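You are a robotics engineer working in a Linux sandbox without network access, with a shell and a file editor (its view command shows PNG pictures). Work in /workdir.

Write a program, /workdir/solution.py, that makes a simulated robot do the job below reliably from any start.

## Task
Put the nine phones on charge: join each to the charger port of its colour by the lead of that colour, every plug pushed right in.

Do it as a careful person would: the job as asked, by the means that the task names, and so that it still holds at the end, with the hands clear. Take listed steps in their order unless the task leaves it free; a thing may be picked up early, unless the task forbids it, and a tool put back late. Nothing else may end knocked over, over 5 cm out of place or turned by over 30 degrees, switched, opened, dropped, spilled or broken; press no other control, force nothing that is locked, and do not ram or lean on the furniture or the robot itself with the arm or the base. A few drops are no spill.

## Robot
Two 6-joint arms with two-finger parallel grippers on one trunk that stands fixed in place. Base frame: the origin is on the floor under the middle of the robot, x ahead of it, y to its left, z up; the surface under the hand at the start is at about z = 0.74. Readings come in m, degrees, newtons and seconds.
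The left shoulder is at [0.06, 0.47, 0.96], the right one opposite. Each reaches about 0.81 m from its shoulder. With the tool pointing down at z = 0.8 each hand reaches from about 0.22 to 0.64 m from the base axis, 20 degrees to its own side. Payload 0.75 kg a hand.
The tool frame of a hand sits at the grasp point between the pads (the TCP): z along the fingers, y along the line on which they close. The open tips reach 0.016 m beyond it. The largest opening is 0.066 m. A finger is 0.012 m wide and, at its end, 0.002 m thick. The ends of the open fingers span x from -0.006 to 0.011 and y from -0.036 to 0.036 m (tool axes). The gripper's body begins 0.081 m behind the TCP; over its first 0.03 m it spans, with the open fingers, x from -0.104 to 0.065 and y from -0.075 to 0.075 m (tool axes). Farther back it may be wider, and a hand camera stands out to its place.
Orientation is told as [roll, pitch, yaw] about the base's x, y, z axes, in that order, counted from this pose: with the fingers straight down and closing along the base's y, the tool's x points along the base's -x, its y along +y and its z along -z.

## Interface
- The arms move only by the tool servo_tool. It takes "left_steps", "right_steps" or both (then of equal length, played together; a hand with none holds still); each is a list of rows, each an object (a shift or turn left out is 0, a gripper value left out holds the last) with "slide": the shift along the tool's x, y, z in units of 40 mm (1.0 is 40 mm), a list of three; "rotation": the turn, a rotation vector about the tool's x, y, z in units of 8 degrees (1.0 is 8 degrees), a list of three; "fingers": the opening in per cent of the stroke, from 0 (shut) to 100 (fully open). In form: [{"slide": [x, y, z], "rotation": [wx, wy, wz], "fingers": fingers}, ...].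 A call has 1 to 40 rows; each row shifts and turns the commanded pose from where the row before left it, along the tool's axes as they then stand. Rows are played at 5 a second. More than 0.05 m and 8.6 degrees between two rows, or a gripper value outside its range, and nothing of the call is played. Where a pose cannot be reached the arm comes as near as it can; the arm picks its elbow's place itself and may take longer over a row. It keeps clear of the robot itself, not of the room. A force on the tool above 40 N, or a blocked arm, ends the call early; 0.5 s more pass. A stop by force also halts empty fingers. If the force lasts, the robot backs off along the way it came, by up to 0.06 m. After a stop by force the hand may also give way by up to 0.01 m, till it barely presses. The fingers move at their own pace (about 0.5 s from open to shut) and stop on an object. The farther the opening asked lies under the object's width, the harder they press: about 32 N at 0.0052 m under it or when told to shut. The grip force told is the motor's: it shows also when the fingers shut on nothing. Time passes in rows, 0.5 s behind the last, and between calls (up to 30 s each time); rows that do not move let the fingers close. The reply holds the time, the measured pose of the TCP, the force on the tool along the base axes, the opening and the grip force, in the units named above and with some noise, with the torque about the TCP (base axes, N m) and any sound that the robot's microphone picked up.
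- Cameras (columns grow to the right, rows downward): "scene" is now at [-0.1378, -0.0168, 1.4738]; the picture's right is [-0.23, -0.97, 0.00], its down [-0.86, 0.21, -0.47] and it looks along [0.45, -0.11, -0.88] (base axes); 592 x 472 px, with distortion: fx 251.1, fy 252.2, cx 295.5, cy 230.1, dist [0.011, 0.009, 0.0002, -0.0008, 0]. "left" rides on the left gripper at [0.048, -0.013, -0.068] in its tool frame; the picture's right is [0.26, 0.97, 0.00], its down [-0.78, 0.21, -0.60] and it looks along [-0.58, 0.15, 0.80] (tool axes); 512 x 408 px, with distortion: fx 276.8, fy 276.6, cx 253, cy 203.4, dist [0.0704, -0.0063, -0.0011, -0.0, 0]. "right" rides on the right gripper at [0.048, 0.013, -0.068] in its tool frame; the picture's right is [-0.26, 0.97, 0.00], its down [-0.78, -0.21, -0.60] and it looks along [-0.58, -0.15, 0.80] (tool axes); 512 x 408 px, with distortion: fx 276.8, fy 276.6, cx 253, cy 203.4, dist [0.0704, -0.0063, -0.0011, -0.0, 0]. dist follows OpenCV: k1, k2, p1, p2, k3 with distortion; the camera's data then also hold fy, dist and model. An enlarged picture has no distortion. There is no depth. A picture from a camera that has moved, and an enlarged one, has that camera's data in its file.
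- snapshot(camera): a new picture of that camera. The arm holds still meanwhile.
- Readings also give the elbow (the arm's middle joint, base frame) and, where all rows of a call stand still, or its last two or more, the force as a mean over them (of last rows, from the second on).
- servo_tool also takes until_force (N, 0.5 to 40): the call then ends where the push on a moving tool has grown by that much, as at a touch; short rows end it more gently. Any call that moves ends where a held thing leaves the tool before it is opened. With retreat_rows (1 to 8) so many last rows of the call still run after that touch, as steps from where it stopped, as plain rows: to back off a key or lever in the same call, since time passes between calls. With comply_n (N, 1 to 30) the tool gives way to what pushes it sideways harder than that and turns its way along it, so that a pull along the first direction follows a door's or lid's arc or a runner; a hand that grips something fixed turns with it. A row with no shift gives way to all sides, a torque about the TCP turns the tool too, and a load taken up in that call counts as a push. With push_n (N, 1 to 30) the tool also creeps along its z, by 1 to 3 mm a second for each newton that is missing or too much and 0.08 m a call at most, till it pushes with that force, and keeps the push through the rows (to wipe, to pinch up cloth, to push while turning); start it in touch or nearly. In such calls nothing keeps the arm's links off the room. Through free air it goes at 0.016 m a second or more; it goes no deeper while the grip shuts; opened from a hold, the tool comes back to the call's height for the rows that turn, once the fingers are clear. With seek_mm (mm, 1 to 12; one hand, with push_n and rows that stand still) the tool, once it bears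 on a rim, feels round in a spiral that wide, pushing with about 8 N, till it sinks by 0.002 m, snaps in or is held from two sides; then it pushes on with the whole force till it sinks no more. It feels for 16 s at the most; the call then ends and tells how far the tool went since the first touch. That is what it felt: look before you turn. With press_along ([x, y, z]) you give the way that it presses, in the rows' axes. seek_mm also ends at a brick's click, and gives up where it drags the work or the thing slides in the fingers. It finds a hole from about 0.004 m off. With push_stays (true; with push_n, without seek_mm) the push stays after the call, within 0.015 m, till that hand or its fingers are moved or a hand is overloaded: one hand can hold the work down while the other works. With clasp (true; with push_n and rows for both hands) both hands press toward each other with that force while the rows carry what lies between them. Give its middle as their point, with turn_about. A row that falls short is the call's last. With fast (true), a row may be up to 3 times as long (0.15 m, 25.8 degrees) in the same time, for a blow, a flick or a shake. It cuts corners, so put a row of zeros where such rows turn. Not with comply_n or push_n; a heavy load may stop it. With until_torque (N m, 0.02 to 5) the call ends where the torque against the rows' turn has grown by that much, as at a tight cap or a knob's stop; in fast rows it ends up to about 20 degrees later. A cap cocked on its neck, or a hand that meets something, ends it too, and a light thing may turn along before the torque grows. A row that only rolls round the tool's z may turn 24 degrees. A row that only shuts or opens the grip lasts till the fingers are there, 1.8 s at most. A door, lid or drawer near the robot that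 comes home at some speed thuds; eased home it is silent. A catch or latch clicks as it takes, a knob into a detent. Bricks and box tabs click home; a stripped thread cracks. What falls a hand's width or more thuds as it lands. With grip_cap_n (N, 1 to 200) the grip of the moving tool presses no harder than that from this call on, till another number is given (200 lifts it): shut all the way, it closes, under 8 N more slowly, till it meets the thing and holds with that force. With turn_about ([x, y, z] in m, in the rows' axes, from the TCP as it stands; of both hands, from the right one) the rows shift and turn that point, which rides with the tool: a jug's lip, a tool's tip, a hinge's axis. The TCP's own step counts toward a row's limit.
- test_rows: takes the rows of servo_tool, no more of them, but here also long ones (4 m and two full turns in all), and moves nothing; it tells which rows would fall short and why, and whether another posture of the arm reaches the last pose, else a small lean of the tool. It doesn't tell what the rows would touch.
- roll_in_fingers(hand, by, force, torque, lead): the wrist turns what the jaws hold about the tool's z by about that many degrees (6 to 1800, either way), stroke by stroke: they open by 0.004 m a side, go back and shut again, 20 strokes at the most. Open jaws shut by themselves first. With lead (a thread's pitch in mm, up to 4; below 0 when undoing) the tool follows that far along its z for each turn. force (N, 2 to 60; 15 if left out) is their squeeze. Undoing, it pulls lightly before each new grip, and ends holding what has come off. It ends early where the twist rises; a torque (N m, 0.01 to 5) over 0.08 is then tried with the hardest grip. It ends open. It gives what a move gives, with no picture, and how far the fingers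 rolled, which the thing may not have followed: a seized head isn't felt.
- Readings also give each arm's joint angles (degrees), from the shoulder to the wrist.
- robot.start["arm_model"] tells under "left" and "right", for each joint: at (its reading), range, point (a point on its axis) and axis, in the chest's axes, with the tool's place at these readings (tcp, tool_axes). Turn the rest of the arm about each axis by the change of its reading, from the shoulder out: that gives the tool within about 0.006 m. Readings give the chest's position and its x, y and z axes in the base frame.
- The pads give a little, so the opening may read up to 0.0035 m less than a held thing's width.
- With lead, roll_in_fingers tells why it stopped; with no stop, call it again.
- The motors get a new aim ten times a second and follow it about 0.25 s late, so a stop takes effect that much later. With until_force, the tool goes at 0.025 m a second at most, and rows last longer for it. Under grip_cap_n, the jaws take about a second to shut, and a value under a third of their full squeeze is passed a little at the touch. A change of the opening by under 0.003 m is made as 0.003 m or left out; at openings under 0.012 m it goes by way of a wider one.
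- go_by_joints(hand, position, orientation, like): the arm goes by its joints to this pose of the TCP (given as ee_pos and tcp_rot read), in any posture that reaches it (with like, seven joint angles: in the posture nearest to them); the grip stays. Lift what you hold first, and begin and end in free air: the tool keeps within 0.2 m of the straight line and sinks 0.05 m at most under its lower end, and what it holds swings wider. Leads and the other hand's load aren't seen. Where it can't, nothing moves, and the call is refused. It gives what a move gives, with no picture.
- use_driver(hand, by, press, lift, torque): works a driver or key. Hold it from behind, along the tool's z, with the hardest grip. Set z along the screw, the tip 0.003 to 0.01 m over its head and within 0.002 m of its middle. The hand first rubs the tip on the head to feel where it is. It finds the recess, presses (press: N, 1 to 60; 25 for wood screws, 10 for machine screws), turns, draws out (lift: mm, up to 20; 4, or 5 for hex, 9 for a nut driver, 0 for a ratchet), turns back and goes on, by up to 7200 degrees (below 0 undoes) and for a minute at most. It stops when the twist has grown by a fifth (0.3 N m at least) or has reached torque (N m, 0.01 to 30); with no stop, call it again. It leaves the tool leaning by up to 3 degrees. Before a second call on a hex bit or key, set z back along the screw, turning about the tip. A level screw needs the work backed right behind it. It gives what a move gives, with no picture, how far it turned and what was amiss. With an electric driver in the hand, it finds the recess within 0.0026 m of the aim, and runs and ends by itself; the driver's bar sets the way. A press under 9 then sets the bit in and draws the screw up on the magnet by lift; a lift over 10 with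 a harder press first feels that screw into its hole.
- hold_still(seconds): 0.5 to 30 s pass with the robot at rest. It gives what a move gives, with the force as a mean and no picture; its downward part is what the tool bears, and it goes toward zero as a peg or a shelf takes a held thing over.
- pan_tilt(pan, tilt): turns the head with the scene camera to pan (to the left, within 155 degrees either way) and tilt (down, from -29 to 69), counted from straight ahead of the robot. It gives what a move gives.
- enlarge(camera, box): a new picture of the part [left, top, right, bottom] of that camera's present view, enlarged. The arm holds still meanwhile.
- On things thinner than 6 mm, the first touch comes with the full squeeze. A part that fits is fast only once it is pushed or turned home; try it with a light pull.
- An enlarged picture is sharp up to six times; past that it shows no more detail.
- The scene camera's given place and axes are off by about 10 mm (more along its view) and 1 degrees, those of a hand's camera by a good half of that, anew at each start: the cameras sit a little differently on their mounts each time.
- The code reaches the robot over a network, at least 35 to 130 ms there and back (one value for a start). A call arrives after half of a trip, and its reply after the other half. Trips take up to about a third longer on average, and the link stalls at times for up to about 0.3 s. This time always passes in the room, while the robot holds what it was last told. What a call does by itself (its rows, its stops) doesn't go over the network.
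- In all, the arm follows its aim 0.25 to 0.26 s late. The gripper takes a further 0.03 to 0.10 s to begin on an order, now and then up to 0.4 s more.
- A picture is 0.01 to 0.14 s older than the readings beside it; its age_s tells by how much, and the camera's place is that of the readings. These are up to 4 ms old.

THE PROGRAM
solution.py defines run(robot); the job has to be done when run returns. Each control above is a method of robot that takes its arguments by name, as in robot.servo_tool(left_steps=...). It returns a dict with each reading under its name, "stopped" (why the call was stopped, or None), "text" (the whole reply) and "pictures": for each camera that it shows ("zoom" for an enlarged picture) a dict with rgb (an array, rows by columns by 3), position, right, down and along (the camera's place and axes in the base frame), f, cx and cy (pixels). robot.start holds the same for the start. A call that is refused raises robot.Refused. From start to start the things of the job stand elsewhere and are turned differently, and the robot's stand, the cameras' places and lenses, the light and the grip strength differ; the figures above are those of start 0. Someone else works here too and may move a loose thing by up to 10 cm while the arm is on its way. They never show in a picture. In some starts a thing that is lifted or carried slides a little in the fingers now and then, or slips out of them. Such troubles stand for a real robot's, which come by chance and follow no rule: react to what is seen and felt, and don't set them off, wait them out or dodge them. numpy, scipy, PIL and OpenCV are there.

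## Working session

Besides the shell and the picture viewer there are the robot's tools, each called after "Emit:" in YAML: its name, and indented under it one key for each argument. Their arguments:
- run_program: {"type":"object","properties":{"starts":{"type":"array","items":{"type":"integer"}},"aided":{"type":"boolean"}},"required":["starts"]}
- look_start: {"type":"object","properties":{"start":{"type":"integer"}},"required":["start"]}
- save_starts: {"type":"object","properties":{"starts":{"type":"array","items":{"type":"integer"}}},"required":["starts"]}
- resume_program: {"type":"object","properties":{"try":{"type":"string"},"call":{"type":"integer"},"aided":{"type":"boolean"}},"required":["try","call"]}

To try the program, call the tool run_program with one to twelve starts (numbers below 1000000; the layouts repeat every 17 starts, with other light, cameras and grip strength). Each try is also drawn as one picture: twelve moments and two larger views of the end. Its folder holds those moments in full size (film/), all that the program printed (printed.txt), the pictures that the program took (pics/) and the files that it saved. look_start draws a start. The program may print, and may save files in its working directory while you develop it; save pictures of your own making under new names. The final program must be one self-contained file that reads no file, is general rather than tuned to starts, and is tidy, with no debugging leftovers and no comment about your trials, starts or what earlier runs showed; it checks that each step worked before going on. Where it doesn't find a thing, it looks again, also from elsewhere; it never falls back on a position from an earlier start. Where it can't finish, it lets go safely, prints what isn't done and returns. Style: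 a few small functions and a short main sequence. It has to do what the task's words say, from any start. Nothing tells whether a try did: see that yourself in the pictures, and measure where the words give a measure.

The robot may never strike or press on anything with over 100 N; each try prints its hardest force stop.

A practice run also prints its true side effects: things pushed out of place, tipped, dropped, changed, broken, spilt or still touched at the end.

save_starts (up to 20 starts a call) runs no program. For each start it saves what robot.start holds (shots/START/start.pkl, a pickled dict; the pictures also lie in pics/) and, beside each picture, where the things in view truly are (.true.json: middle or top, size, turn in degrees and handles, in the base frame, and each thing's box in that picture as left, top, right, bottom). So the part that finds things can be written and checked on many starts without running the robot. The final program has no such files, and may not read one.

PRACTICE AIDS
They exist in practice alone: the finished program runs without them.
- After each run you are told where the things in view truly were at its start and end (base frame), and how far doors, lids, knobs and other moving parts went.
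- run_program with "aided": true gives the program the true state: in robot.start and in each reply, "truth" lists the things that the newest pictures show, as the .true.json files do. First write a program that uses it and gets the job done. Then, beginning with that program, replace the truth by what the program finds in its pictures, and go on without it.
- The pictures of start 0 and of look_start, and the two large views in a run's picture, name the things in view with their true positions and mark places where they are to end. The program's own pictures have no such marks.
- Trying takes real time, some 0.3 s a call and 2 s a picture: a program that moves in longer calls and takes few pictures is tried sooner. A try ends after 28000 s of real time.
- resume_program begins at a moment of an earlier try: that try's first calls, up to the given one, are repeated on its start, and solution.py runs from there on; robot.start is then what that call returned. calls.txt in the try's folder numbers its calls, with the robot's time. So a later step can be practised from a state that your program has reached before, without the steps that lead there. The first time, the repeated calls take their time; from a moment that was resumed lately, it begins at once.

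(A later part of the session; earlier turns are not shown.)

```bash
cd /workdir; cat src/a_geom.py src/b_arm.py src/c_model.py src/dbg.py
```

```text
"""Join nine phones to a charger, each by the lead of its colour."""
import cv2
import numpy as np
from scipy.ndimage import map_coordinates
from scipy.optimize import least_squares
from scipy.spatial.transform import Rotation

MM = 0.001
X, Y, Z = np.eye(3)
inv, norm, rad = np.linalg.inv, np.linalg.norm, np.radians


class Trouble(Exception):
    """A step did not work out."""


# ---------------------------------------------------------------- geometry

def frame(position=(0, 0, 0), turn=(0, 0, 0)):
    """A 4x4 pose from a position and a rotation vector."""
    pose = np.eye(4)
    pose[:3, :3] = cv2.Rodrigues(np.array(turn, float))[0]
    pose[:3, 3] = position
    return pose


def turn_of(pose):
    return cv2.Rodrigues(np.ascontiguousarray(pose[:3, :3]))[0][:, 0]


def frame_from_axes(position, axes):
    u, _, vt = np.linalg.svd(np.transpose(axes))
    pose = frame(position)
    pose[:3, :3] = u @ vt
    return pose


def apply(pose, points):
    return np.asarray(points) @ pose[:3, :3].T + pose[:3, 3]


def shifted(pose, shift):
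    return frame(shift) @ pose


def between(a, b, share):
    pose = a @ frame(turn=share * turn_of(inv(a) @ b))
    pose[:3, 3] = a[:3, 3] + share * (b - a)[:3, 3]
    return pose


def heading_of(pose):
    return np.arctan2(pose[1, 0], pose[0, 0])


FINGERS_DOWN = np.diag([-1.0, 1.0, -1.0, 1.0])


def hand_pose(position, lean, heading=0.0):
    """The tool with its fingers leaning forward by `lean` degrees from straight down."""
    return frame(position, heading * Z) @ frame(turn=-rad(lean) * Y) @ FINGERS_DOWN


def difference(a, b):
    """Shift and turn from pose a to pose b, along the axes of a."""
    step = inv(a) @ b
    return np.r_[step[:3, 3], turn_of(step)]


def level(pose):
    return frame(pose[:3, 3], heading_of(pose) * Z)


# ---------------------------------------------------------------- arms

STROKE = 0.066
JOINTS = [0, 1, 3, 4, 5, 6]
STIFFNESS = np.array([100.0, 200.0, 215.0, 67.0, 123.0, 60.0])   # N m per radian
STICKY = np.array([1, 1, 1, 0, 0, 0])                            # joints whose friction is worth leading
SCATTER = rad([0.06, 0.12, 0.17, 0.3, 0.3, 0.3])                 # how well a joint repeats


class Chain:
    """Kinematics of one arm. The true joint angles are the motors' plus `offsets`."""

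    def __init__(self, start, side):
        model = start["arm_model"][side]
        chest = frame_from_axes(start["chest position"], start["chest axes"])
        self.zero, self.offsets = rad(model["at"])[JOINTS], np.zeros(6)
        self.low, self.high = rad(model["range"])[JOINTS].T
        self.low[2:5], self.high[3] = rad([22, -135, 9]), rad(135)   # keep off the stretched elbow and wrist
        self.points = apply(chest, model["point"])[JOINTS]
        axes = np.array(model["axis"])[JOINTS] @ chest[:3, :3].T
        self.axes = axes / norm(axes, axis=1)[:, None]
        self.tool = chest @ frame_from_axes(model["tcp"], model["tool_axes"])

    def forward(self, q):
        """The tool's pose and the Jacobian."""
        pose, axes, points = np.eye(4), [], []
        for axis, point, angle in zip(self.axes, self.points, q + self.offsets - self.zero):
            axes.append(pose[:3, :3] @ axis)
            points.append(apply(pose, point))
            joint = frame(turn=axis * angle)
            joint[:3, 3] = point - joint[:3, :3] @ point
            pose = pose @ joint
        pose = pose @ self.tool
        return pose, np.r_[np.cross(axes, pose[:3, 3] - points).T, np.transpose(axes)]

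    def inverse(self, goal, q):
        """The joint angles near q that reach the goal, or None."""
        for _ in range(25):
            pose, jacobian = self.forward(q)
            error = np.r_[(goal - pose)[:3, 3], turn_of(goal @ inv(pose))]
            step = np.linalg.solve(jacobian.T @ jacobian + 1e-6 * np.eye(6), jacobian.T @ error)
            q = q + step * min(1, 0.5 / (np.abs(step).max() + 1e-12))
            if np.abs(error).max() < 1e-4:
                return q
        return None

    def solve(self, goal):
        """The joint angles for the goal with the elbow up and the wrist bent down, or None."""
        outward = apply(goal, -0.2 * Z) - self.points[1]
        if norm(outward) > 0.63:
            return None
        bearing = np.arctan2(outward[1], outward[0])
        roll = (np.pi - np.arctan2(-goal[0, 1], goal[1, 1]) + bearing) % (2 * np.pi) - np.pi
        q = self.inverse(goal, np.r_[bearing, rad([25, 100, 0, 50]), roll])
        if q is not None and q[4] < 0:
            q = q + [0, 0, 0, np.pi, -2 * q[4], np.pi]
        return None if q is None else (q + np.pi) % (2 * np.pi) - np.pi

    def margin(self, q):
        """Degrees to the nearest limit of a joint."""
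        return -90.0 if q is None else np.degrees(np.minimum(q - self.low, self.high - q).min())


class Arm:
    """One arm, with the command that it trails and the play that its joints have."""

    def __init__(self, robot, side):
        self.robot, self.side, self.sign = robot, side, 1 if side == "left" else -1
        self.motors, self.chain = Chain(robot.start, side), Chain(robot.start, side)
        self.friction = rad([[0, 0.27], [-1.0, 0.72], [-0.45, 0.42], [0, 0], [0, 0], [0, 0]])
        self.doubt = np.array([np.diag(rad([0.3, 0.12]) ** 2)] * 6)
        self.heard = ""
        self.read(robot.start)
        self.aim = self.goal = self.q

    @property
    def pose(self):
        return self.chain.forward(self.q)[0]

    def read(self, reply):
        self.reply = reply #DBG
        turn = Rotation.from_euler("xyz", reply[self.side + "_tcp_rot"], degrees=True).as_rotvec()
        self.q = rad(reply[self.side + "_joint angles"])[JOINTS]
        self.refine(frame(reply[self.side + "_ee_pos"], turn) @ FINGERS_DOWN)
        self.width = reply[self.side + "_width"]
        self.heard += reply.get("heard") or ""

    def refine(self, reading):
        """Take the joint angles from a reading of the tool's pose, which is the finer of the two."""
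        finer = self.motors.inverse(reading, self.q)
        if finer is not None and np.abs(finer - self.q).max() < rad(3):
            self.q = finer

    def anchor(self, q):
        """Give the arm an absolute command, so that it is known again."""
        pose = self.motors.forward(q)[0]
        angles = Rotation.from_matrix((pose @ FINGERS_DOWN)[:3, :3]).as_euler("xyz", degrees=True)
        self.read(self.robot.go_by_joints(hand=self.side, position=pose[:3, 3].tolist(), orientation=angles.tolist(),
                                          like=np.insert(np.degrees(q), 2, 0).tolist()))
        self.aim = self.goal = q

    def rows(self, path):
        """The rows that take the command through these joint angles."""
        rows, last = [], self.motors.forward(self.aim)[0]
        for q in path:
            pose = self.motors.forward(q)[0]
            step = difference(last, pose)
            for parts in range(int(max(norm(step[:3]) / 0.049, norm(step[3:]) / rad(8.4))) + 1, 0, -1):
                stop = between(last, pose, 1 / parts)
                step, last = difference(last, stop), stop
                rows.append({"slide": (step[:3] / 0.04).tolist(), "rotation": (step[3:] / rad(8)).tolist()})
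        return rows

    def play(self, path, opening=None):
        """Send the arm through these joint angles, one per row."""
        rows = self.rows(path)
        self.aim = path[-1]
        if opening is not None:
            rows[0]["fingers"] = min(100, opening / STROKE * 100)
        for first in range(0, len(rows), 40):
            before = self.q #DBG
            reply = self.robot.servo_tool(**{self.side + "_steps": rows[first:first + 40]})
            self.read(reply)
            note('play', side=self.side, path=np.array(path), q0=before, q=self.q, t=reply['time']) #DBG
            if reply["stopped"]:
                self.anchor(self.q)
                raise Trouble("the %s arm was stopped" % self.side)

    def reach(self, goal, near=None):
        q = self.chain.solve(goal) if near is None else self.chain.inverse(goal, near)
        if self.chain.margin(q) < 0.3:
            raise Trouble("a pose is out of the %s arm's reach" % self.side)
        return q

    def lead(self, way):
        """How far the command has to lie from joints that are to move this way."""
        return self.friction[:, 0] + way * self.friction[:, 1]

    def learn(self, way, travel):
        """A Kalman step on each joint's sag and friction."""
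        self.doubt[:, 0, 0] += (0.01 * travel + rad(0.02)) ** 2
        seen = np.c_[np.ones(6), way]
        reach = np.einsum("jab,jb->ja", self.doubt, seen)
        gain = reach / ((seen * reach).sum(1) + SCATTER ** 2)[:, None]
        gain[(way == 0) & (STICKY == 1)] = 0
        self.friction += gain * np.clip(self.aim - self.q - self.lead(way), -rad(1), rad(1))[:, None]
        self.doubt -= gain[:, :, None] * reach[:, None, :]

    def move(self, *goals, step=0.04, opening=None):
        """Go through free air to each goal in turn; the joints take the straight way."""
        begin, path = self.q, [self.goal]
        for goal in goals:
            q, apart = self.reach(goal), difference(self.chain.forward(path[-1])[0], goal)
            count = int(max(norm(apart[:3]) / step, norm(apart[3:]) / rad(7), np.abs(q - path[-1]).max() / rad(10))) + 1
            path += list(np.linspace(path[-1], q, count + 1)[1:])
        way = np.sign(path[-1] - path[-2]) * (np.abs(path[-1] - path[-2]) > rad(0.3)) * STICKY
        self.goal = path[-1]
        self.play([q + self.lead(0) for q in path[1:-1]] + [self.goal + self.lead(way)], opening)
        self.learn(way, np.abs(self.q - begin).max())

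    def glide(self, command, rows=1):
        rows = max(rows, int(np.abs(command - self.aim).max() / rad(2)) + 1)
        self.play(list(np.linspace(self.aim, command, rows + 1)[1:]))

    def nudge(self, goal, free=True):
        """A short, exact move."""
        self.goal = self.reach(goal, self.q)
        way = np.sign(self.goal - self.q) * (np.abs(self.goal - self.q) > rad(0.015)) * STICKY
        self.glide(self.goal + self.lead(way))
        if free:
            self.learn(way, 0)

    def settle(self, goal, tolerance, tries):
        for _ in range(tries):
            if norm((goal - self.pose)[:3, 3]) > tolerance:
                self.nudge(goal)

    def push(self, goal, along, force):
        """Bear toward the goal: the command lies as far beyond it as this force bends the joints."""
        self.goal = self.reach(goal, self.q)
        jacobian = self.chain.forward(self.goal)[1]
        way = np.clip(np.linalg.solve(jacobian, np.r_[along, 0, 0, 0]) / 0.3, -1, 1) * STICKY
        self.glide(self.goal + self.lead(way) + jacobian[:3].T @ along * force / STIFFNESS, 2)

    def relax(self):
        """Bring the command back to where the arm is."""
        self.goal = self.q
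        self.glide(self.q + self.lead(0), 3)

    def fingers(self, opening):
        """Set the opening, in metres."""
        self.play([self.aim] * 3, opening)
        self.read(self.robot.hold_still(seconds=0.5))


# ---------------------------------------------------------------- the things

TABLE = 0.74
NAMES = ["red", "blue", "yellow", "green", "pink", "orange", "teal", "white", "purple"]
WHITE, WOOD = NAMES.index("white"), len(NAMES)
# Colours in units of the grey mat: the nine leads, then the wood.
TINTS = np.array([[1.66, 0.4, 0.33], [0.55, 0.9, 1.6], [2.04, 1.71, 0.3], [0.67, 1.3, 0.67], [2.1, 1.35, 1.55],
                  [2.0, 1.02, 0.3], [0.37, 1.12, 1.11], [2.2, 2.2, 2.15], [1.08, 0.7, 1.39], [1.35, 1.08, 0.81]])
PITCH = 0.043
PORT_HEIGHT = 0.02
SHELVES = np.array([[0.041, 0, 0.034], [0.0815, 0, 0.0715]])   # from a charger port to the phone above it
# Outline of a fingertip in the tool frame, with y counted outward from the opening.
FINGER = np.array([[-17, 3.1, -14], [-6, 0, 16], [3.8, 0, 16.3], [3.8, 1.55, 16.3], [6.5, 9, 1]]) * MM


def rounded(x, width, height, radius):
    angles = np.linspace(0, np.pi / 2, 4)
    return [[x, sy * (width / 2 - radius * (1 - np.cos(a))), sz * (height / 2 - radius * (1 - np.sin(a)))]
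            for sy in (1, -1) for sz in (1, -1) for a in angles]


class Kind:
    """A kind of plug and its port. A plug's frame lies at the foot of its nose, x along the nose."""

    def __init__(self, name, body, nose, port):
        self.name = name
        self.length, self.width, self.height = np.array(body) * MM
        self.nose, nose_width, nose_height = np.array(nose) * MM
        self.port = np.array(port) * MM   # half width and half height inside the rim
        bevel = 0.25 * MM
        self.body = np.vstack([rounded(x, self.width - 2 * inset, self.height - 2 * inset, 1.8 * MM - inset) for x, inset in
                               ((0, bevel), (-bevel, 0), (bevel - self.length, 0), (-self.length, bevel))])
        self.sleeve = np.array(rounded(-self.length, 5.9 * MM, 5.9 * MM, 2.95 * MM)
                               + rounded(-self.length - 8 * MM, 4.5 * MM, 4.5 * MM, 2.25 * MM))
        self.metal = np.array(rounded(0, nose_width, nose_height, 0) + rounded(self.nose, nose_width, nose_height, 0))
        self.middle = -self.length / 2 * X


LARGE = Kind("large", (21.9, 16, 8.03), (9, 12, 4.5), (6.6, 2.82))
SMALL = Kind("small", (19.85, 12, 6.55), (6.5, 8.3, 2.5), (4.73, 1.8))


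def port_place(colour, kind):
    """A port's frame in the station's, whose origin is the charger's middle port; x leads into the port."""
    return frame((4 - colour) * PITCH * Y + (SHELVES[colour % 2] if kind is SMALL else 0))


import pickle, time as _time, traceback
np.set_printoptions(precision=2, suppress=True, linewidth=200)
LOG = []
U = np.array([1e3, 1e3, 1e3, 57.3, 57.3, 57.3])
_txt = open('log.txt', 'w')
CALLS = [0]
def say(*a):
    print(CALLS[0], *a, file=_txt, flush=True)
def note(tag, **kw):
    LOG.append(dict(tag=tag, call=CALLS[0], **kw))
def _brief(t):
    return ' | '.join(l for l in t.split('\n') if not l.startswith(('left_', 'right_', 'chest', 'head', 'time', 'left joint', 'right joint')))
class Spy:
    def __init__(s, robot):
        s._r = robot; s.start = robot.start; s.Refused = robot.Refused
    def __getattr__(s, name):
        def call(**kw):
            r = getattr(s._r, name)(**kw); CALLS[0] += 1
            if 'pictures' in r and name in ('enlarge', 'snapshot'):
                for k, p in r['pictures'].items():
                    p['call'] = CALLS[0]
                    note('pic', cam=kw['camera'], pic={**p, 'rgb': cv2.imencode('.jpg', p['rgb'][:, :, ::-1], [1, 95, cv2.IMWRITE_JPEG_SAMPLING_FACTOR, cv2.IMWRITE_JPEG_SAMPLING_FACTOR_444])[1]})
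            else:
                note('reply', name=name, r={k: v for k, v in r.items() if k not in ('pictures', 'text', 'truth')})
                if _brief(r['text']).strip(): say('  TEXT', r.get('time'), _brief(r['text']))
            return r
        return call
def _wrap(main):
    def run(robot):
        t0 = _time.time(); c0 = _time.process_time()
        try: main(Spy(robot))
        except Exception:
            say(traceback.format_exc()); print(traceback.format_exc()[-600:])
        finally:
            say('real', round(_time.time() - t0), 'cpu', round(_time.process_time() - c0))
            pickle.dump(dict(log=LOG, start={k: v for k, v in robot.start.items() if k != 'pictures'}), open('log.pkl', 'wb'))
    return run
```

```bash
cd /workdir; cat src/d_vision.py
```

```text
# ---------------------------------------------------------------- pictures

class Picture:
    def __init__(self, shot, pose, grey):
        self.rgb = shot["rgb"].astype(np.float32) / np.float32(grey)
        self.place(pose)
        self.focal, self.centre = shot["f"], np.array([shot["cx"], shot["cy"]])
        self.size = np.array(self.rgb.shape[1::-1])
        self.call = shot.get('call') #DBG

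    def place(self, pose):
        self.pose, self.eye, self.into_camera = pose, pose[:3, 3], inv(pose)

    def project(self, points):
        local = apply(self.into_camera, points)
        return local[..., :2] / np.maximum(local[..., 2:], 1e-3) * self.focal + self.centre

    def border(self, pixels):
        """How far inside the picture the pixels lie."""
        return np.minimum(pixels, self.size - 1 - pixels).min(-1)

    def pixels_per_mm(self, point):
        return self.focal * MM / norm(point - self.eye)


def camera_pose(shot):
    return frame_from_axes(shot["position"], [shot["right"], shot["down"], shot["along"]])


class Camera:
    def __init__(self, robot, name, shot):
        self.robot, self.name = robot, name
        self.raw = Picture(shot, np.eye(4), 1)
        self.grey = np.full(3, 100.0)

    def enlarge(self, pose, points):
        """An enlarged picture that takes in these points, the camera being at about this pose."""
        pixels = self.raw.project(apply(inv(pose), points))
        size = self.raw.size
        low, high = np.clip(pixels.min(0), 0, size), np.clip(pixels.max(0), 0, size)
        half = size / 2 * np.clip(((high - low) / size).max(), 1 / 6, 1)
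        middle = np.clip((low + high) / 2, half, size - half)
        box = np.r_[middle - half, middle + half].round().astype(int).tolist()
        shot = self.robot.enlarge(camera=self.name, box=box)["pictures"]["zoom"]
        return Picture(shot, camera_pose(shot), self.grey)

    def balance(self, picture, points):
        """Take the colour of the mat at these points for grey."""
        pixels = picture.project(points)
        u, v = pixels[picture.border(pixels) > 0].astype(int).T
        self.grey = self.grey * np.median(picture.rgb[v, u], axis=0)


def grid(xs, ys, z):
    return np.stack(np.broadcast_arrays(xs[:, None], ys[None, :], z), -1)


def box_around(point, half):
    return point + np.array([[x, y, z] for x in (-1, 1) for y in (-1, 1) for z in (-1, 1)]) * half


def resample(image, pixels):
    pixels = pixels.astype(np.float32)
    return cv2.remap(image, pixels[..., 0], pixels[..., 1], cv2.INTER_LINEAR)


def tinted(rgb, colour):
    """How much of that colour each pixel has: 1 for the plain colour, 0 for grey or, with white, for black."""
    if colour == WHITE:
        return rgb.min(2) / np.float32(TINTS[WHITE].min())
    hue = TINTS[colour] - TINTS[colour].mean()
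    other = np.cross(hue, np.ones(3) / np.sqrt(3))
    return (rgb @ np.float32(hue) - np.abs(rgb @ np.float32(other))) / np.float32(hue @ hue)


def name_colours(rgb):
    """For each pixel the index of its tint, or -1; glare may have added white to a lead's colour."""
    light = norm(rgb, axis=2) / np.sqrt(3) + 1e-6
    labels, best = np.full(light.shape, -1), np.full(light.shape, np.cos(rad(10)))
    for colour, tint in enumerate(TINTS):
        for glare in (0, 0.35, 0.8) if colour != WOOD else (0,):
            shade = tint + glare
            likeness = rgb @ np.float32(shade / norm(shade)) / (light * np.sqrt(3))
            better = (likeness > best) & (light > (0.4 * norm(shade) if glare else 0.2))
            labels[better], best[better] = colour, likeness[better]
    around = cv2.medianBlur(np.clip(light * 80, 0, 255).astype(np.uint8), 51) / 80
    labels[(labels == WHITE) & (light < np.maximum(1.45 * around, 0.85))] = -1
    return labels


class TopView:
    """Pictures laid on a level plane at one pixel a millimetre, each pixel named by its colour."""

    def __init__(self, pictures, low, high, z):
        self.points = grid(np.arange(low[0], high[0], MM), np.arange(low[1], high[1], MM), z)
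        self.eye = pictures[0].eye
        self.rgb = np.zeros(self.points.shape, np.float32)
        depth = np.zeros(self.points.shape[:2])
        for picture in pictures:
            pixels = picture.project(self.points)
            smooth = cv2.GaussianBlur(picture.rgb, (0, 0), 0.4 * max(1, picture.pixels_per_mm(self.points.mean((0, 1)))))
            better = picture.border(pixels) > depth
            self.rgb[better], depth[better] = resample(smooth, pixels)[better], picture.border(pixels)[better]
        self.seen = depth > 0
        self.labels = name_colours(self.rgb)

    def index(self, points):
        return (np.asarray(points) - self.points[0, 0])[..., :2] / MM


# ---------------------------------------------------------------- fitting outlines

def hull_samples(picture, pose, corners, spacing):
    """Points along the outline of a convex body, with their outward normals in the picture."""
    pixels = picture.project(apply(pose, corners))
    ring = cv2.convexHull(pixels.astype(np.float32), returnPoints=False)[:, 0]
    return line_samples(picture, pose, corners[np.r_[ring, ring[0]]], pixels.mean(0), spacing)


def line_samples(picture, pose, corners, inside, spacing):
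    pixels = picture.project(apply(pose, corners))
    edges = np.diff(pixels, axis=0)
    lengths = norm(edges, axis=1) + 1e-9
    normals = edges[:, ::-1] * [1, -1] / lengths[:, None]
    normals *= np.sign(((pixels[:-1] - inside) * normals).sum(1))[:, None]
    ends = np.cumsum(lengths)
    stations = np.arange(spacing / 2, ends[-1], spacing)
    edge = np.searchsorted(ends, stations)
    back = ((ends[edge] - stations) / lengths[edge])[:, None]
    return corners[edge] * back + corners[edge + 1] * (1 - back), normals[edge]


def uncovered(picture, points, covers, clearance):
    """Which points are in the picture and not behind one of the convex covers."""
    pixels = picture.project(points)
    free = picture.border(pixels) > 3
    for cover in covers:
        hull = cv2.convexHull(picture.project(cover).astype(np.float32))
        free &= np.array([cv2.pointPolygonTest(hull, (u, v), True) < -clearance for u, v in pixels.tolist()], bool)
    return free


def find_edges(image, pixels, normals, reach):
    """Along each normal, where the image falls most steeply, and how steeply."""
    steps = np.linspace(-reach, reach, 21)
    lines = pixels[:, None] + steps[:, None] * normals[:, None]
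    sideways = normals[:, None, ::-1] * [1.5, -1.5]
    smooth = cv2.GaussianBlur(image, (0, 0), max(0.8, reach / 10))
    values = sum(map_coordinates(smooth, (lines + k * sideways).T[::-1], order=1, mode="nearest").T for k in (-1, 0, 1))
    fall = np.maximum(-np.gradient(values / 3, axis=1), 0)
    peak = (fall * np.exp(-(steps / reach) ** 2)).argmax(1)
    top = fall[np.arange(len(fall)), peak]
    weight = np.maximum(fall - top[:, None] / 2, 1e-9) * (np.abs(np.arange(21) - peak[:, None]) <= 4)
    return weight @ steps / weight.sum(1), top


def fit_outline(picture, image, outline, pose, expected, spread, reaches):
    """Move a pose till its outline lies on the image's edges; returns it with the share of the outline that does.

    `spread` tells how far, along its own axes, the pose may lie from the expected one; `reaches` are in mm."""
    share = 0.0
    for reach in reaches:
        points, normals = outline(pose)
        if len(points) < 8:
            return pose, 0.0
        scale = picture.pixels_per_mm(apply(pose, points.mean(0)))
        reach = max(reach * scale, 3)
        pixels = picture.project(apply(pose, points))
        offsets, strength = find_edges(image, pixels, normals, reach)
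        trust = np.minimum(1, strength / (np.percentile(strength, 70) / 2 + 1e-9)) ** 2
        jacobian = np.array([((picture.project(apply(pose @ frame(e[:3], e[3:]), points)) - pixels) * normals).sum(1)
                             for e in 1e-5 * np.eye(6)]).T / 1e-5
        drift, step, noise = difference(expected, pose), np.zeros(6), max(0.7, reach / 8)
        for tolerance in (6, 3, 1.5, 1, 1):
            weight = trust / (1 + ((jacobian @ step - offsets) / (tolerance * noise)) ** 2) ** 2 / (3 * noise) ** 2
            step = np.linalg.solve(jacobian.T @ (jacobian * weight[:, None]) + np.diag(1 / spread ** 2),
                                   jacobian.T @ (weight * offsets) - drift / spread ** 2)
        pose = pose @ frame(step[:3], step[3:])
        share = np.mean((np.abs(jacobian @ step - offsets) < max(0.7, 0.07 * scale)) & (trust > 0.1))
    note('fit', pic=picture.call, px=picture.project(apply(pose, points)), found=pixels + offsets[:, None] * normals, share=share) #DBG
    return pose, share


def spread_of(millimetres, degrees):
    return np.r_[np.broadcast_to(millimetres, 3) * MM, rad(np.broadcast_to(degrees, 3))]


# ---------------------------------------------------------------- fingers

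def finger_corners(width, side):
    return (FINGER + width / 2 * Y) * [1, side, 1]


def finger_cover(tool, width, side):
    """A convex body that hides what a finger hides."""
    upper = np.array([[-25, 5, -40], [-15, 35, -40], [13, 26, -30], [22, 8, -30]]) * MM
    return apply(tool, np.r_[finger_corners(width, side), (upper + width / 2 * Y) * [1, side, 1]])


def fit_fingers(picture, tool, width):
    """The pose of the tool as this picture shows it."""
    def outline(pose):
        parts = []
        for side in (1, -1):
            corners = finger_corners(width, side)
            inside = picture.project(apply(pose, corners)).mean(0)
            parts.append(line_samples(picture, pose, corners, inside, 5))
        points, normals = map(np.vstack, zip(*parts))
        keep = uncovered(picture, apply(pose, points), [], 0)
        return points[keep], normals[keep]

    image = -np.log(picture.rgb.max(2) + 0.2)
    sight = (tool[:3, 3] - picture.eye) / norm(tool[:3, 3] - picture.eye)
    return max((fit_outline(picture, image, outline, shifted(tool, far * MM * sight), tool, spread_of(10, 0.4),
                            (7, 5, 3, 2, 1, 0.5)) for far in (-12, 0, 12)), key=lambda fit: fit[1])


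# ---------------------------------------------------------------- plugs

def plug_template(kind, heading, sight):
    """What a plug that lies this way covers in a top view."""
    mask = np.zeros((64, 64), np.uint8)
    cable = kind.sleeve * [1, 0.7, 0.7] - 5 * MM * X
    for part in (kind.body, kind.sleeve, cable):
        points = apply(frame(turn=heading * Z), part - kind.middle)
        flat = points[:, :2] - points[:, 2:] * sight[:2] / sight[2]
        hull = cv2.convexHull(np.round((flat[:, ::-1] / MM + 32) * 8).astype(np.int32))
        cv2.fillConvexPoly(mask, hull, 1, cv2.LINE_8, 3)
    return cv2.erode(mask, np.ones((2, 2), np.uint8)).astype(np.float32)


def find_plugs(view, colour, allowed=True):
    """Each blob of that colour, as {kind: (score, pose)}."""
    mask = ((view.labels == colour) & allowed).astype(np.uint8)
    cores = cv2.morphologyEx(mask, cv2.MORPH_OPEN, cv2.getStructuringElement(cv2.MORPH_ELLIPSE, (7, 7)))
    _, _, stats, centres = cv2.connectedComponentsWithStats(cores)
    padded, blobs = np.pad(mask, 40).astype(np.float32), []
    for area, (column, row) in zip(stats[1:, 4], centres[1:].round().astype(int)):
        if not 60 < area < 1100:
            continue
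        patch, sight, blob = padded[row:row + 80, column:column + 80], view.points[row, column] - view.eye, {}
        for kind in (LARGE, SMALL):
            blob[kind] = 0, None
            for heading in rad(np.arange(-180, 180, 6)):
                template = plug_template(kind, heading, sight)
                hits = cv2.matchTemplate(patch, template, cv2.TM_CCORR)
                near = cv2.matchTemplate(patch, cv2.dilate(template, np.ones((7, 7), np.uint8)), cv2.TM_CCORR)
                _, score, _, (dc, dr) = cv2.minMaxLoc(hits / (template.sum() + near - hits))
                if score > blob[kind][0]:
                    middle = view.points[row, column] + np.array([dr - 8, dc - 8, 0]) * MM
                    blob[kind] = score, frame(middle, heading * Z) @ frame(-kind.middle)
        blobs.append(blob)
    return blobs


def fit_plug(picture, colour, kind, pose, expected, spread, covers, reaches=(3, 2, 1.2, 0.7, 0.4, 0.3)):
    def outline(pose):
        scale = picture.pixels_per_mm(pose[:3, 3])
        parts = []
        for part, other in ((kind.body, kind.sleeve), (kind.sleeve, kind.body)):
            points, normals = hull_samples(picture, pose, part, 0.6 * scale)
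            keep = uncovered(picture, apply(pose, points), covers + [apply(pose, other)], 0.4 * scale)
            keep &= points[:, 0] > -kind.length - 7.5 * MM
            parts.append((points[keep], normals[keep]))
        return tuple(map(np.vstack, zip(*parts)))

    return fit_outline(picture, tinted(picture.rgb, colour), outline, pose, expected, spread, reaches)


# ---------------------------------------------------------------- ports

def find_station(view):
    """The row of nine coloured plates in a top view at the ports' height, and how much of it shows."""
    plates = [cv2.blur((view.labels == colour).astype(np.float32), (30, 18)) for colour in range(9)]
    best = 0, None
    for heading in rad(np.arange(-12, 13, 2)):
        steps = np.outer(4 - np.arange(9), [-np.sin(heading), np.cos(heading)]) * PITCH / MM
        score = sum(np.roll(plate, -step.round().astype(int), (0, 1)) for plate, step in zip(plates, steps)) / 9
        if score.max() > best[0]:
            best = score.max(), frame(view.points[np.unravel_index(score.argmax(), score.shape)], heading * Z)
    return best


def find_port(picture, colour, kind, port, reach):
    """The middle of the dark hole in that colour which lies within reach in the port's plane, or None."""
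    cell, margin = 0.25 * MM, 44
    steps = np.arange(-margin - int(reach / cell), margin + int(reach / cell) + 1) * cell
    points = apply(port, steps[None, :, None] * Y + steps[:, None, None] * Z)
    patch = resample(picture.rgb, picture.project(points))
    across, up = (kind.port / cell).round().astype(int)
    paint = np.minimum(tinted(patch, colour), 1)
    bars, posts = cv2.blur(paint, (2 * across + 1, 5)), cv2.blur(paint, (5, 2 * up + 1))
    around = np.min([np.roll(bars, k * (up + 6), 0) for k in (1, -1)] + [np.roll(posts, k * (across + 7), 1) for k in (1, -1)], 0)
    inside = cv2.blur(patch.max(2) / TINTS[colour].max(), (2 * across - 1, 2 * up - 1))
    score, points = ((around - inside) / (around.clip(0) + 0.15))[margin:-margin, margin:-margin], points[margin:-margin, margin:-margin]
    best = points[np.unravel_index(score.argmax(), score.shape)]
    weight = np.maximum(score - 0.6 * score.max(), 0) * (norm(points - best, axis=2) < 3 * MM)
    find_port.score = score.max() #DBG
    return np.tensordot(weight, points) / weight.sum() if score.max() > 0.2 else None


def fit_port(picture, kind, pose, expected, spread, covers):
    """Fit the inner edge of a port's rim."""
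    def outline(pose):
        scale = picture.pixels_per_mm(pose[:3, 3])
        points, normals = hull_samples(picture, pose, np.array(rounded(0, *2 * kind.port, 0)), max(3, 0.5 * scale))
        keep = uncovered(picture, apply(pose, points), covers, 0.7 * scale)
        return points[keep], normals[keep]

    return fit_outline(picture, -picture.rgb.min(2), outline, pose, expected, spread, (1, 0.7, 0.5, 0.4))
```

```bash
cd /workdir; cat src/e_hand.py src/f_scene.py dev/e12.py dev/show.py dev/off.py dev/a4.py
```

```text
# ---------------------------------------------------------------- a hand with its camera

# Views of the ports: how far to the hand's side, heading, lean, how far back and how high.
VIEWS = [(0.06, 0, 30, 0.1, 0.08), (0.14, 0, 35, 0.07, 0.05), (0.13, 25, 25, 0.09, 0.08), (0.06, -30, 30, 0.08, 0.07),
         (0.12, 0, 12, 0.07, 0.12)]


def grip_pose(kind, lean):
    """The tool in the frame of a plug that lies flat: fingertips on the table, just behind the nose."""
    tool = hand_pose((0, 0, 0), lean)
    toe, heel = apply(tool, FINGER[1:3])
    return shifted(tool, (-4.5 * MM - toe[0], 0, -kind.height / 2 - heel[2]))


class Hand(Arm):
    def __init__(self, robot, side):
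        super().__init__(robot, side)
        shot = robot.start["pictures"][side]
        self.camera = Camera(robot, side, shot)
        self.seat = self.mount = inv(self.pose) @ camera_pose(shot)
        self.station = self.held = None
        self.rest = hand_pose((0.36, 0.46 * self.sign, 1.06), 15)

    def look(self, points):
        picture = self.camera.enlarge(self.pose @ self.seat, points)
        self.refine(picture.pose @ inv(self.mount))
        picture.place(self.pose @ self.seat)
        picture.fingers = [finger_cover(self.pose, self.width, side) for side in (-self.sign, self.sign)]
        note('cam', pose=picture.pose, grey=self.camera.grey, tool=self.pose, fingers=picture.fingers, width=self.width, q=self.q, side=self.side) #DBG
        return picture

    def find_fingers(self, station):
        """Learn the camera's grey from the mat and its true seat from the fingertips."""
        mat = apply(station, grid(np.arange(-0.1, 0.2, 0.01), self.sign * np.arange(0.26, 0.42, 0.01), -PORT_HEIGHT))
        self.camera.balance(self.look(mat.reshape(-1, 3)), mat)
        for opening in (0.04, 0.025):
            self.fingers(opening)
            picture = self.look(apply(self.pose, box_around(6 * MM * Z, [0.012, opening / 2 + 0.012, 0.012])))
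            seen, share = fit_fingers(picture, self.pose, self.width)
            say(self.side, 'fingers', round(share, 2), difference(self.pose, seen) * U) #DBG
            if share > 0.4:
                self.seat = inv(seen) @ picture.pose

    def sight_ports(self, picture, reach):
        """Each port that the picture shows: its place in the station, and where the camera sees it."""
        found = []
        for colour in range(9):
            for kind in (LARGE, SMALL):
                port = self.station @ port_place(colour, kind)
                middle = find_port(picture, colour, kind, port, reach) if picture.border(picture.project(port[:3, 3])) > 0 else None
                if middle is not None:
                    port[:3, 3] = middle
                    port, share = fit_port(picture, kind, port, port, spread_of(8, 3), picture.fingers)
                    if share > 0.6:
                        found.append((port_place(colour, kind)[:3, 3], apply(picture.into_camera, port[:3, 3])))
        return np.array(found).reshape(-1, 2, 3)

    def adjust(self, sightings, expected):
        """Choose the joints' offsets and the station's pose that explain the sightings; returns the misses in mm."""
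        spread = np.r_[rad([0.7, 0.7, 0.7, 3.5, 2, 3]), 0.03, 0.03, rad(1.2)]

        def misses(values):
            self.chain.offsets, (x, y, turn) = (values * spread)[:6], (values * spread)[6:]
            self.station = expected @ frame((x, y, 0), turn * Z)
            points = [(apply(inv(self.chain.forward(q)[0] @ self.seat) @ self.station, found[:, 0]), found[:, 1])
                      for q, found in sightings]
            return np.vstack([point * seen[:, 2:] / point[:, 2:] - seen for point, seen in points])[:, :2].ravel() / MM

        values = np.zeros(9)
        for tolerance in (10, 3, 0.6):
            def costs(values):
                miss = misses(values) / tolerance
                return np.r_[miss / (1 + miss ** 2) ** 0.4, values]
            values = least_squares(costs, values, max_nfev=15).x
        return norm(misses(values).reshape(-1, 2), axis=1)

    def calibrate(self, guess):
        """Look at the ports from several sides, to learn where they are and how the joints differ from their readings."""
        sightings, expected, good = [], guess, 0
        for aside, heading, lean, back, height in VIEWS * 2:
            y = self.sign * max(self.sign * guess[1, 3] + aside, aside - 0.04)
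            target = np.array([(guess if self.station is None else self.station)[0, 3], y, TABLE + 0.05])
            goal = frame(target, self.sign * rad(heading) * Z) @ hand_pose((-back, 0, height), lean)
            if self.chain.margin(self.chain.solve(goal)) < 2:
                continue
            self.move(goal, opening=STROKE)
            if not good:
                view = TopView([self.look(box_around(guess[:3, 3], 0.25))], guess[:2, 3] - (0.08, 0.3),
                               guess[:2, 3] + (0.08, 0.3), TABLE + PORT_HEIGHT)
                self.station = expected = frame(find_station(view)[1][:3, 3], heading_of(guess) * Z)
                target[0] = expected[0, 3]
            picture = self.look(box_around(target + 0.02 * X, [0.02, 0.07, 0.045]))
            found = self.sight_ports(picture, 0.02)
            if len(found) >= 3:
                sightings.append((self.q, found))
                misses = self.adjust(sightings, expected)
                good = np.sum(misses < 1)
                say(self.side, 'view', heading, len(found), good, np.median(misses), np.degrees(self.chain.offsets), self.station[:3, 3] * 1e3, np.degrees(heading_of(self.station))) #DBG
            if len(sightings) >= 4 and good >= 16:
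                return
        if good < 6:
            raise Trouble("the %s hand does not see the ports" % self.side)

    def spot(self, colour, kind, guess):
        """The pose of a plug that lies near the guess."""
        middle = apply(guess, kind.middle)
        picture = self.look(box_around(middle, [0.06, 0.06, 0]))
        view = TopView([picture], middle[:2] - 0.07, middle[:2] + 0.07, TABLE + kind.height / 2)
        found = []
        for blob in find_plugs(view, colour):
            score, pose = blob[kind]
            if score > 0.5:
                picture = self.look(apply(pose, box_around(kind.middle, [0.024, 0.014, 0.006])))
                fitted, share = fit_plug(picture, colour, kind, pose, pose, spread_of(10, (4, 4, 10)), picture.fingers)
                say('   spot', round(score, 2), round(share, 2), difference(pose, fitted) * [1e3, 1e3, 1e3, 57, 57, 57], pose[:3, 3]*1000) #DBG
                found.append((share, fitted))
        if not found or max(share for share, _ in found) < 0.45:
            raise Trouble("the %s %s plug is not where it was" % (NAMES[colour], kind.name))
        return max(found, key=lambda fit: fit[0])[1]

    def pick(self, colour, kind, guess, lean):
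        grip = grip_pose(kind, lean)
        self.move(shifted(guess @ frame(-0.03 * X) @ grip, 0.13 * Z), opening=STROKE)
        self.move(shifted(guess @ frame(-0.03 * X) @ grip, 0.06 * Z))
        plug = self.spot(colour, kind, guess)
        self.move(shifted(plug @ grip, 0.035 * Z), shifted(plug @ grip, 0.012 * Z), step=0.02,
                  opening=kind.width + 0.012)
        picture = self.look(apply(plug, box_around(kind.middle, [0.02, 0.012, 0.005])))
        closer, share = fit_plug(picture, colour, kind, plug, plug, spread_of(3, 2), picture.fingers)
        say('   near', round(share, 2), difference(plug, closer) * [1e3, 1e3, 1e3, 57, 57, 57]) #DBG
        if share < 0.4:
            raise Trouble("the %s %s plug has moved" % (NAMES[colour], kind.name))
        self.nudge(shifted(closer @ grip, 5 * MM * Z))
        self.nudge(closer @ grip)
        self.settle(closer @ grip, 1.2 * MM, 2)
        say('   at grip', difference(closer @ grip, self.pose) * [1e3, 1e3, 1e3, 57, 57, 57]) #DBG
        self.fingers(0)
        lying = inv(self.pose) @ closer
        self.held = inv(grip) @ frame(difference(inv(grip), lying)[:3] * [1, 0, 1])
        self.check_held(colour, kind)

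    def check_held(self, colour, kind, picture=None):
        """Measure how the plug sits in the fingers."""
        if abs(self.width + 1 * MM - kind.width) > 2 * MM:
            raise Trouble("the %s %s plug is not in the fingers" % (NAMES[colour], kind.name))
        if picture is None:
            picture = self.look(apply(self.pose @ self.held, box_around(kind.middle, [0.017, 0.009, 0.006])))
        expected, spread = self.pose @ self.held, spread_of((4, 0.5, 4), (1, 10, 1))
        plug, share = fit_plug(picture, colour, kind, expected, expected, spread, picture.fingers[:1])
        say('   held', round(share, 2), difference(expected, plug) * [1e3, 1e3, 1e3, 57, 57, 57], self.width) #DBG
        self.held = inv(self.pose) @ plug


    def nose_at(self, port, kind):
        """Where the tip of the held plug is, in the port's frame."""
        return apply(inv(port) @ self.pose @ self.held, kind.nose * X)

    def pose_for(self, port, kind, tip):
        return port @ frame(np.array(tip) - kind.nose * X) @ inv(self.held)

    def watch(self, colour, kind, port, reach):
        """Measure the held plug and its port in one picture; returns the port's pose, or None."""
        picture = self.look(np.r_[apply(self.pose @ self.held, box_around(kind.middle, [0.016, 0.008, 0.005])),
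                                  apply(port, box_around(0, [0, 0.008 + reach, 0.005 + reach]))])
        self.check_held(colour, kind, picture)
        plug, begin, spread = self.pose @ self.held, port.copy(), spread_of(0.5, 0.1)
        if reach:
            middle, spread = find_port(picture, colour, kind, port, reach), spread_of(5, (1.5, 0.4, 0.4))
            if middle is None:
                return None
            begin[:3, 3] = middle
        covers = picture.fingers + [apply(plug, kind.body), apply(plug, kind.metal)]
        seen, share = fit_port(picture, kind, begin, port, spread, covers)
        say('   port', round(share, 2), difference(port, seen) * U, 'nose', self.nose_at(seen, kind) * 1e3) #DBG
        return seen if share > 0.5 else None

    def approach(self, colour, kind):
        """Bring the held plug's tip to the mouth of its port."""
        port = self.station @ port_place(colour, kind)
        self.move(self.pose_for(port, kind, (-0.03, 0, 0.02)), self.pose_for(port, kind, (-0.022, self.sign * -0.005, -0.002)), step=0.02)
        port = self.watch(colour, kind, port, 0.01)
        if port is None:
            raise Trouble("the %s %s port is not in view" % (NAMES[colour], kind.name))
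        for gap in (15, 10, 6, 3):
            self.nudge(self.pose_for(port, kind, -gap * MM * X))
            if gap in (10, 3):
                seen = self.watch(colour, kind, port, 0.002 if gap == 10 else 0)
                port = port if seen is None else seen
        self.station[:3, 3] += (port - self.station @ port_place(colour, kind))[:3, 3]
        self.nudge(self.pose_for(port, kind, (0, 0, 0)), free=False)
        return port

    def press(self, colour, kind, port):
        """Push the plug home, harder step by step."""
        self.heard, along = "", port[:3, 0]
        for force in range(2, 36, 3):
            tip = self.nose_at(port, kind)
            self.push(self.pose_for(port, kind, (tip[0] + 2 * MM) * X), along, force)
            say('   press', force, self.nose_at(port, kind) * 1e3, self.reply[self.side + '_contact_force'], self.heard) #DBG
            self.watch(colour, kind, port, 0) #DBG
            if "snap" in self.heard:
                break
        self.relax()
        say('   relaxed', self.nose_at(port, kind) * 1e3, self.reply[self.side + '_contact_force'], self.heard) #DBG

# ---------------------------------------------------------------- the view from the head

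class Scene:
    def __init__(self, robot):
        robot.pan_tilt(pan=0, tilt=50)
        shot = robot.snapshot(camera="scene")["pictures"]["scene"]
        self.camera, self.pose = Camera(robot, "scene", shot), camera_pose(shot)
        self.camera.balance(self.tiles()[1], grid(np.arange(0.3, 0.42, 0.005), np.arange(-0.2, 0.2, 0.005), TABLE))
        self.pictures = self.tiles()
        share, self.station = find_station(TopView(self.pictures, (0.3, -0.5), (0.7, 0.5), TABLE + PORT_HEIGHT))
        if share < 0.4:
            raise Trouble("the charger is not in view")

    def tiles(self):
        return [self.camera.enlarge(self.pose, box_around([0.5, y, TABLE], [0.3, 0.22, 0])) for y in (0.43, 0, -0.43)]

    def survey(self):
        self.view = TopView(self.tiles(), (0.18, -0.68), (0.82, 0.68), TABLE + 0.004)

    def plugs(self, colour):
        local = apply(inv(self.station), self.view.points)
        blobs = find_plugs(self.view, colour, (local[..., 0] < -0.02) | (np.abs(local[..., 1]) > 0.235))
        options = [{kind: blob[kind] for kind, blob in ((LARGE, a), (SMALL, b)) if blob and blob[kind][0] > 0.6}
                   for a in blobs + [None] for b in blobs + [None] if a is None or a is not b]
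        best = max(options, key=lambda option: sum(score for score, _ in option.values()))
        return {kind: pose for kind, (_, pose) in best.items()}

def finish(H, colour, kind):
    port = H.approach(colour, kind)
    H.press(colour, kind, port)
    H.check_held(colour, kind)
    H.fingers(kind.width + 0.01)
    H.move(shifted(H.pose, (-0.01, 0, 0.035)), step=0.02)
    H.look(box_around(port[:3, 3], 0.025))
    H.move(shifted(H.pose, 0.1 * Z), H.rest)
def run(robot):
    L, R = Hand(robot, 'left'), Hand(robot, 'right')
    for H in (L, R):
        H.move(H.rest); H.anchor(H.goal)
    S = Scene(robot); S.survey()
    for H in (R, L):
        H.find_fingers(S.station); H.calibrate(S.station)
        note('station', side=H.side, pose=H.station, offsets=H.chain.offsets)
        for x, y, z, lean, hd in ((-0.03, .27, .13, 25, -30), (0.1, .33, .12, 25, -80), (0.02, .27, .2, 10, 0)):
            try: H.move(shifted(H.pose, 0.08 * Z), H.station @ hand_pose((x, y * H.sign, z), lean, rad(hd) * H.sign))
            except Trouble: continue
            H.look(box_around(H.station[:3, 3], 0.3)); note('rack', side=H.side)
        H.move(shifted(H.pose, 0.08 * Z), H.rest)
    L.move(hand_pose((0.4, 0.12, 1.03), 50, rad(-90)), opening=STROKE)
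    for hd in (0, 90):
        R.move(hand_pose((0.4, -0.17, 1.0), 0, rad(hd)), opening=0.026)
        L.look(box_around(R.pose[:3, 3] + 0.08 * Z, 0.12)); note('grip', tool=R.pose)
    R.move(R.rest); L.move(L.rest)
    colour = 0
    g = S.plugs(colour)
    for kind in (LARGE, SMALL):
        P = g[kind]
        for hd, lean, up in ((0, 30, .05), (0, 35, .012), (-40, 25, .02), (40, 25, .02), (0, 0, .03), (-80, 20, .02)):
            try: L.move(shifted(P @ frame(turn=rad(hd) * Z) @ frame(-0.012 * X) @ grip_pose(kind, lean), up * Z), opening=STROKE)
            except Trouble: continue
            try: P = level(L.spot(colour, kind, P))
            except Trouble: continue
            L.look(apply(P, box_around(kind.middle, [0.02, 0.012, 0.005]))); note('dims', kind=kind.name, pose=P)
    L.move(shifted(L.pose, 0.1 * Z))
    L.pick(colour, LARGE, g[LARGE], 30)
    port = L.station @ port_place(colour, LARGE)
    top = port @ frame((0.03, 0, 0.24)) @ inv(L.held)
    L.move(shifted(L.pose, (1.0 - L.pose[2, 3]) * Z), top, port @ frame((0.03, 0, 0.19)) @ inv(L.held))
    finish(L, colour, LARGE); S.survey()
    g = S.plugs(colour); say({k.name: (v[:3, 3], np.degrees(heading_of(v))) for k, v in g.items()})
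    L.pick(colour, SMALL, g[SMALL], 30)
    L.move(shifted(L.pose, (-0.01, 0, 0.07)), step=0.02)
    finish(L, colour, SMALL); S.survey()
"""show.py run calls... : montage of logged pictures with the last fits drawn"""
import sys, pickle, cv2, numpy as np, glob
from tools import montage
run=glob.glob('/workdir/runs/'+sys.argv[1]+'*')[0]
log=pickle.load(open(run+'/log.pkl','rb'))['log']
pics={e['call']:e for e in log if e['tag']=='pic'}
opts=dict(a.split('=') for a in sys.argv[2:] if '=' in a)
calls=[]
for a in sys.argv[2:]:
    if '=' in a: continue
    if '-' in a: lo,hi=map(int,a.split('-')); calls+=[c for c in pics if lo<=c<=hi]
    else: calls.append(max(c for c in pics if c<=int(a)))
ims=[]
for c in calls:
    e=pics[c]; im=cv2.imdecode(e['pic']['rgb'],1); im=np.clip(im*float(opts.get('gain',1.2)),0,255).astype('u1')
    if opts.get('fits','1')=='1':
      for f in log:
        if f['tag']=='fit' and f['pic']==c:
            for u,v in zip(f['px'],f['found']):
                cv2.circle(im,tuple((u*16).astype(int)),20,(0,255,0) if np.linalg.norm(u-v)<1.5 else (255,0,255),-1,cv2.LINE_AA,4)
    if e['cam']!='scene': im=im[::-1,::-1].copy()
    cv2.putText(im,str(c),(3,22),0,.8,(0,255,255),2); ims.append(im)
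montage(ims,'/workdir/tmp/a.png',int(opts.get('cols',4)),float(opts.get('scale',.75)))
import sys, pickle, glob, cv2, numpy as np
import lib; from lib import *
np.set_printoptions(precision=2, suppress=True, linewidth=200)
U = np.array([1e3, 1e3, 1e3, 57.3, 57.3, 57.3])
def load(run):
    d=pickle.load(open(glob.glob('/workdir/runs/'+run+'*')[0]+'/log.pkl','rb'))
    return d['log'], d['start']
def shot(log, call):
    e=[e for e in log if e['tag']=='pic' and e['call']==call][0]
    s=dict(e['pic']); s['rgb']=cv2.imdecode(s['rgb'],1)[:,:,::-1]; return s
def pic(log, call):
    s=shot(log,call); n=[e for e in log if e['tag']=='cam' and e['call']==call]
    p=Picture(s, n[0]['pose'], n[0]['grey']) if n else Picture(s,camera_pose(s),np.median(s['rgb'].reshape(-1,3),0))
    if n: 
        p.tool=n[0].get('tool'); p.fingers=n[0].get('fingers')
    return p
def save(rgb,name='/workdir/tmp/a.png',scale=1):
    cv2.imwrite(name, cv2.resize(np.clip(rgb*110,0,255).astype('u1')[...,::-1],None,fx=scale,fy=scale,interpolation=cv2.INTER_NEAREST))
FITS=[]
def _note(tag,**k):
    if tag=='fit': FITS.append(k)
lib.note=_note
def draw(p,fits,scale=2,gain=150,covers=()):
    im=cv2.resize(np.clip(np.maximum(p.rgb[...,::-1],0)**.7*gain,0,255).astype('u1'),None,fx=scale,fy=scale,interpolation=cv2.INTER_CUBIC)
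    T=lambda u: tuple((((u+.5)*scale-.5)*16).astype(int))
    for c in covers: cv2.polylines(im,[cv2.convexHull((p.project(c)*scale).astype('i4'))],True,(255,255,0),1)
    for f in fits:
        for u,v in zip(f['px'],f['found']):
            cv2.circle(im,T(u),18,(0,255,0),-1,cv2.LINE_AA,4); cv2.line(im,T(u),T(u+(v-u)*8),(255,0,255),1,cv2.LINE_AA,4)
    return im[::-1,::-1].copy()
from lib import *
from tools import load, montage
from ortho import rundir
import json, time
np.set_printoptions(precision=2,suppress=True,linewidth=200)
ims=[]; acc=[[] for _ in range(9)]
for s in range(17):
    t0=time.time()
    shots=[load(f'{rundir(s)}/pics/00{k}_zoom') for k in (4,5,6)]
    c=Camera(None,'scene',shots[1]); c.balance(Picture(shots[1],camera_pose(shots[1]),c.grey),grid(np.arange(.3,.42,.004),np.arange(-.2,.2,.004),TABLE).reshape(-1,3))
    pics=[Picture(p,camera_pose(p),c.grey) for p in shots]
    sc,S=find_station(TopView(pics,(.36,-.4),(.62,.4),.76))
    v=TopView(pics,(.2,-.65),(.8,.65),.744)
    loc=apply(inv(S),v.points); allowed=~((loc[...,0]>-.03)&(np.abs(loc[...,1])<.235))
    truth={t['name']:t for t in json.load(open(f'/workdir/shots/{s}/pics/000_scene.true.json'))['things']}
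    line=''
    for k in range(9):
        B=find_plugs(v,k,allowed)
        B=[b for b in B if max(b[LARGE][0],b[SMALL][0])>.45]
        line+=' | '+' '.join('%d/%d'%(b[LARGE][0]*100,b[SMALL][0]*100) for b in B)
        if not B: continue
        b=max(B,key=lambda b:b[LARGE][0]); P=b[LARGE][1]; i=v.index(apply(P,LARGE.middle)).astype(int); acc[k].append(v.rgb[i[0]-3:i[0]+4,i[1]-3:i[1]+4].mean((0,1)))
        t=truth.get(NAMES[k]+' large plug')
        if t and (abs(np.degrees(heading_of(P))-t['yaw']-90)>8 or norm(apply(P,LARGE.middle)-t['centre'])>.03): line+=' BAD %d %d'%(np.degrees(heading_of(P))-t['yaw']-90,1000*norm(apply(P,LARGE.middle)-t['centre']))
    print(s,'%.2f'%sc,round(np.degrees(heading_of(S))),line,round(time.time()-t0,1))
print(np.array([np.median(a,0) for a in acc]))
```

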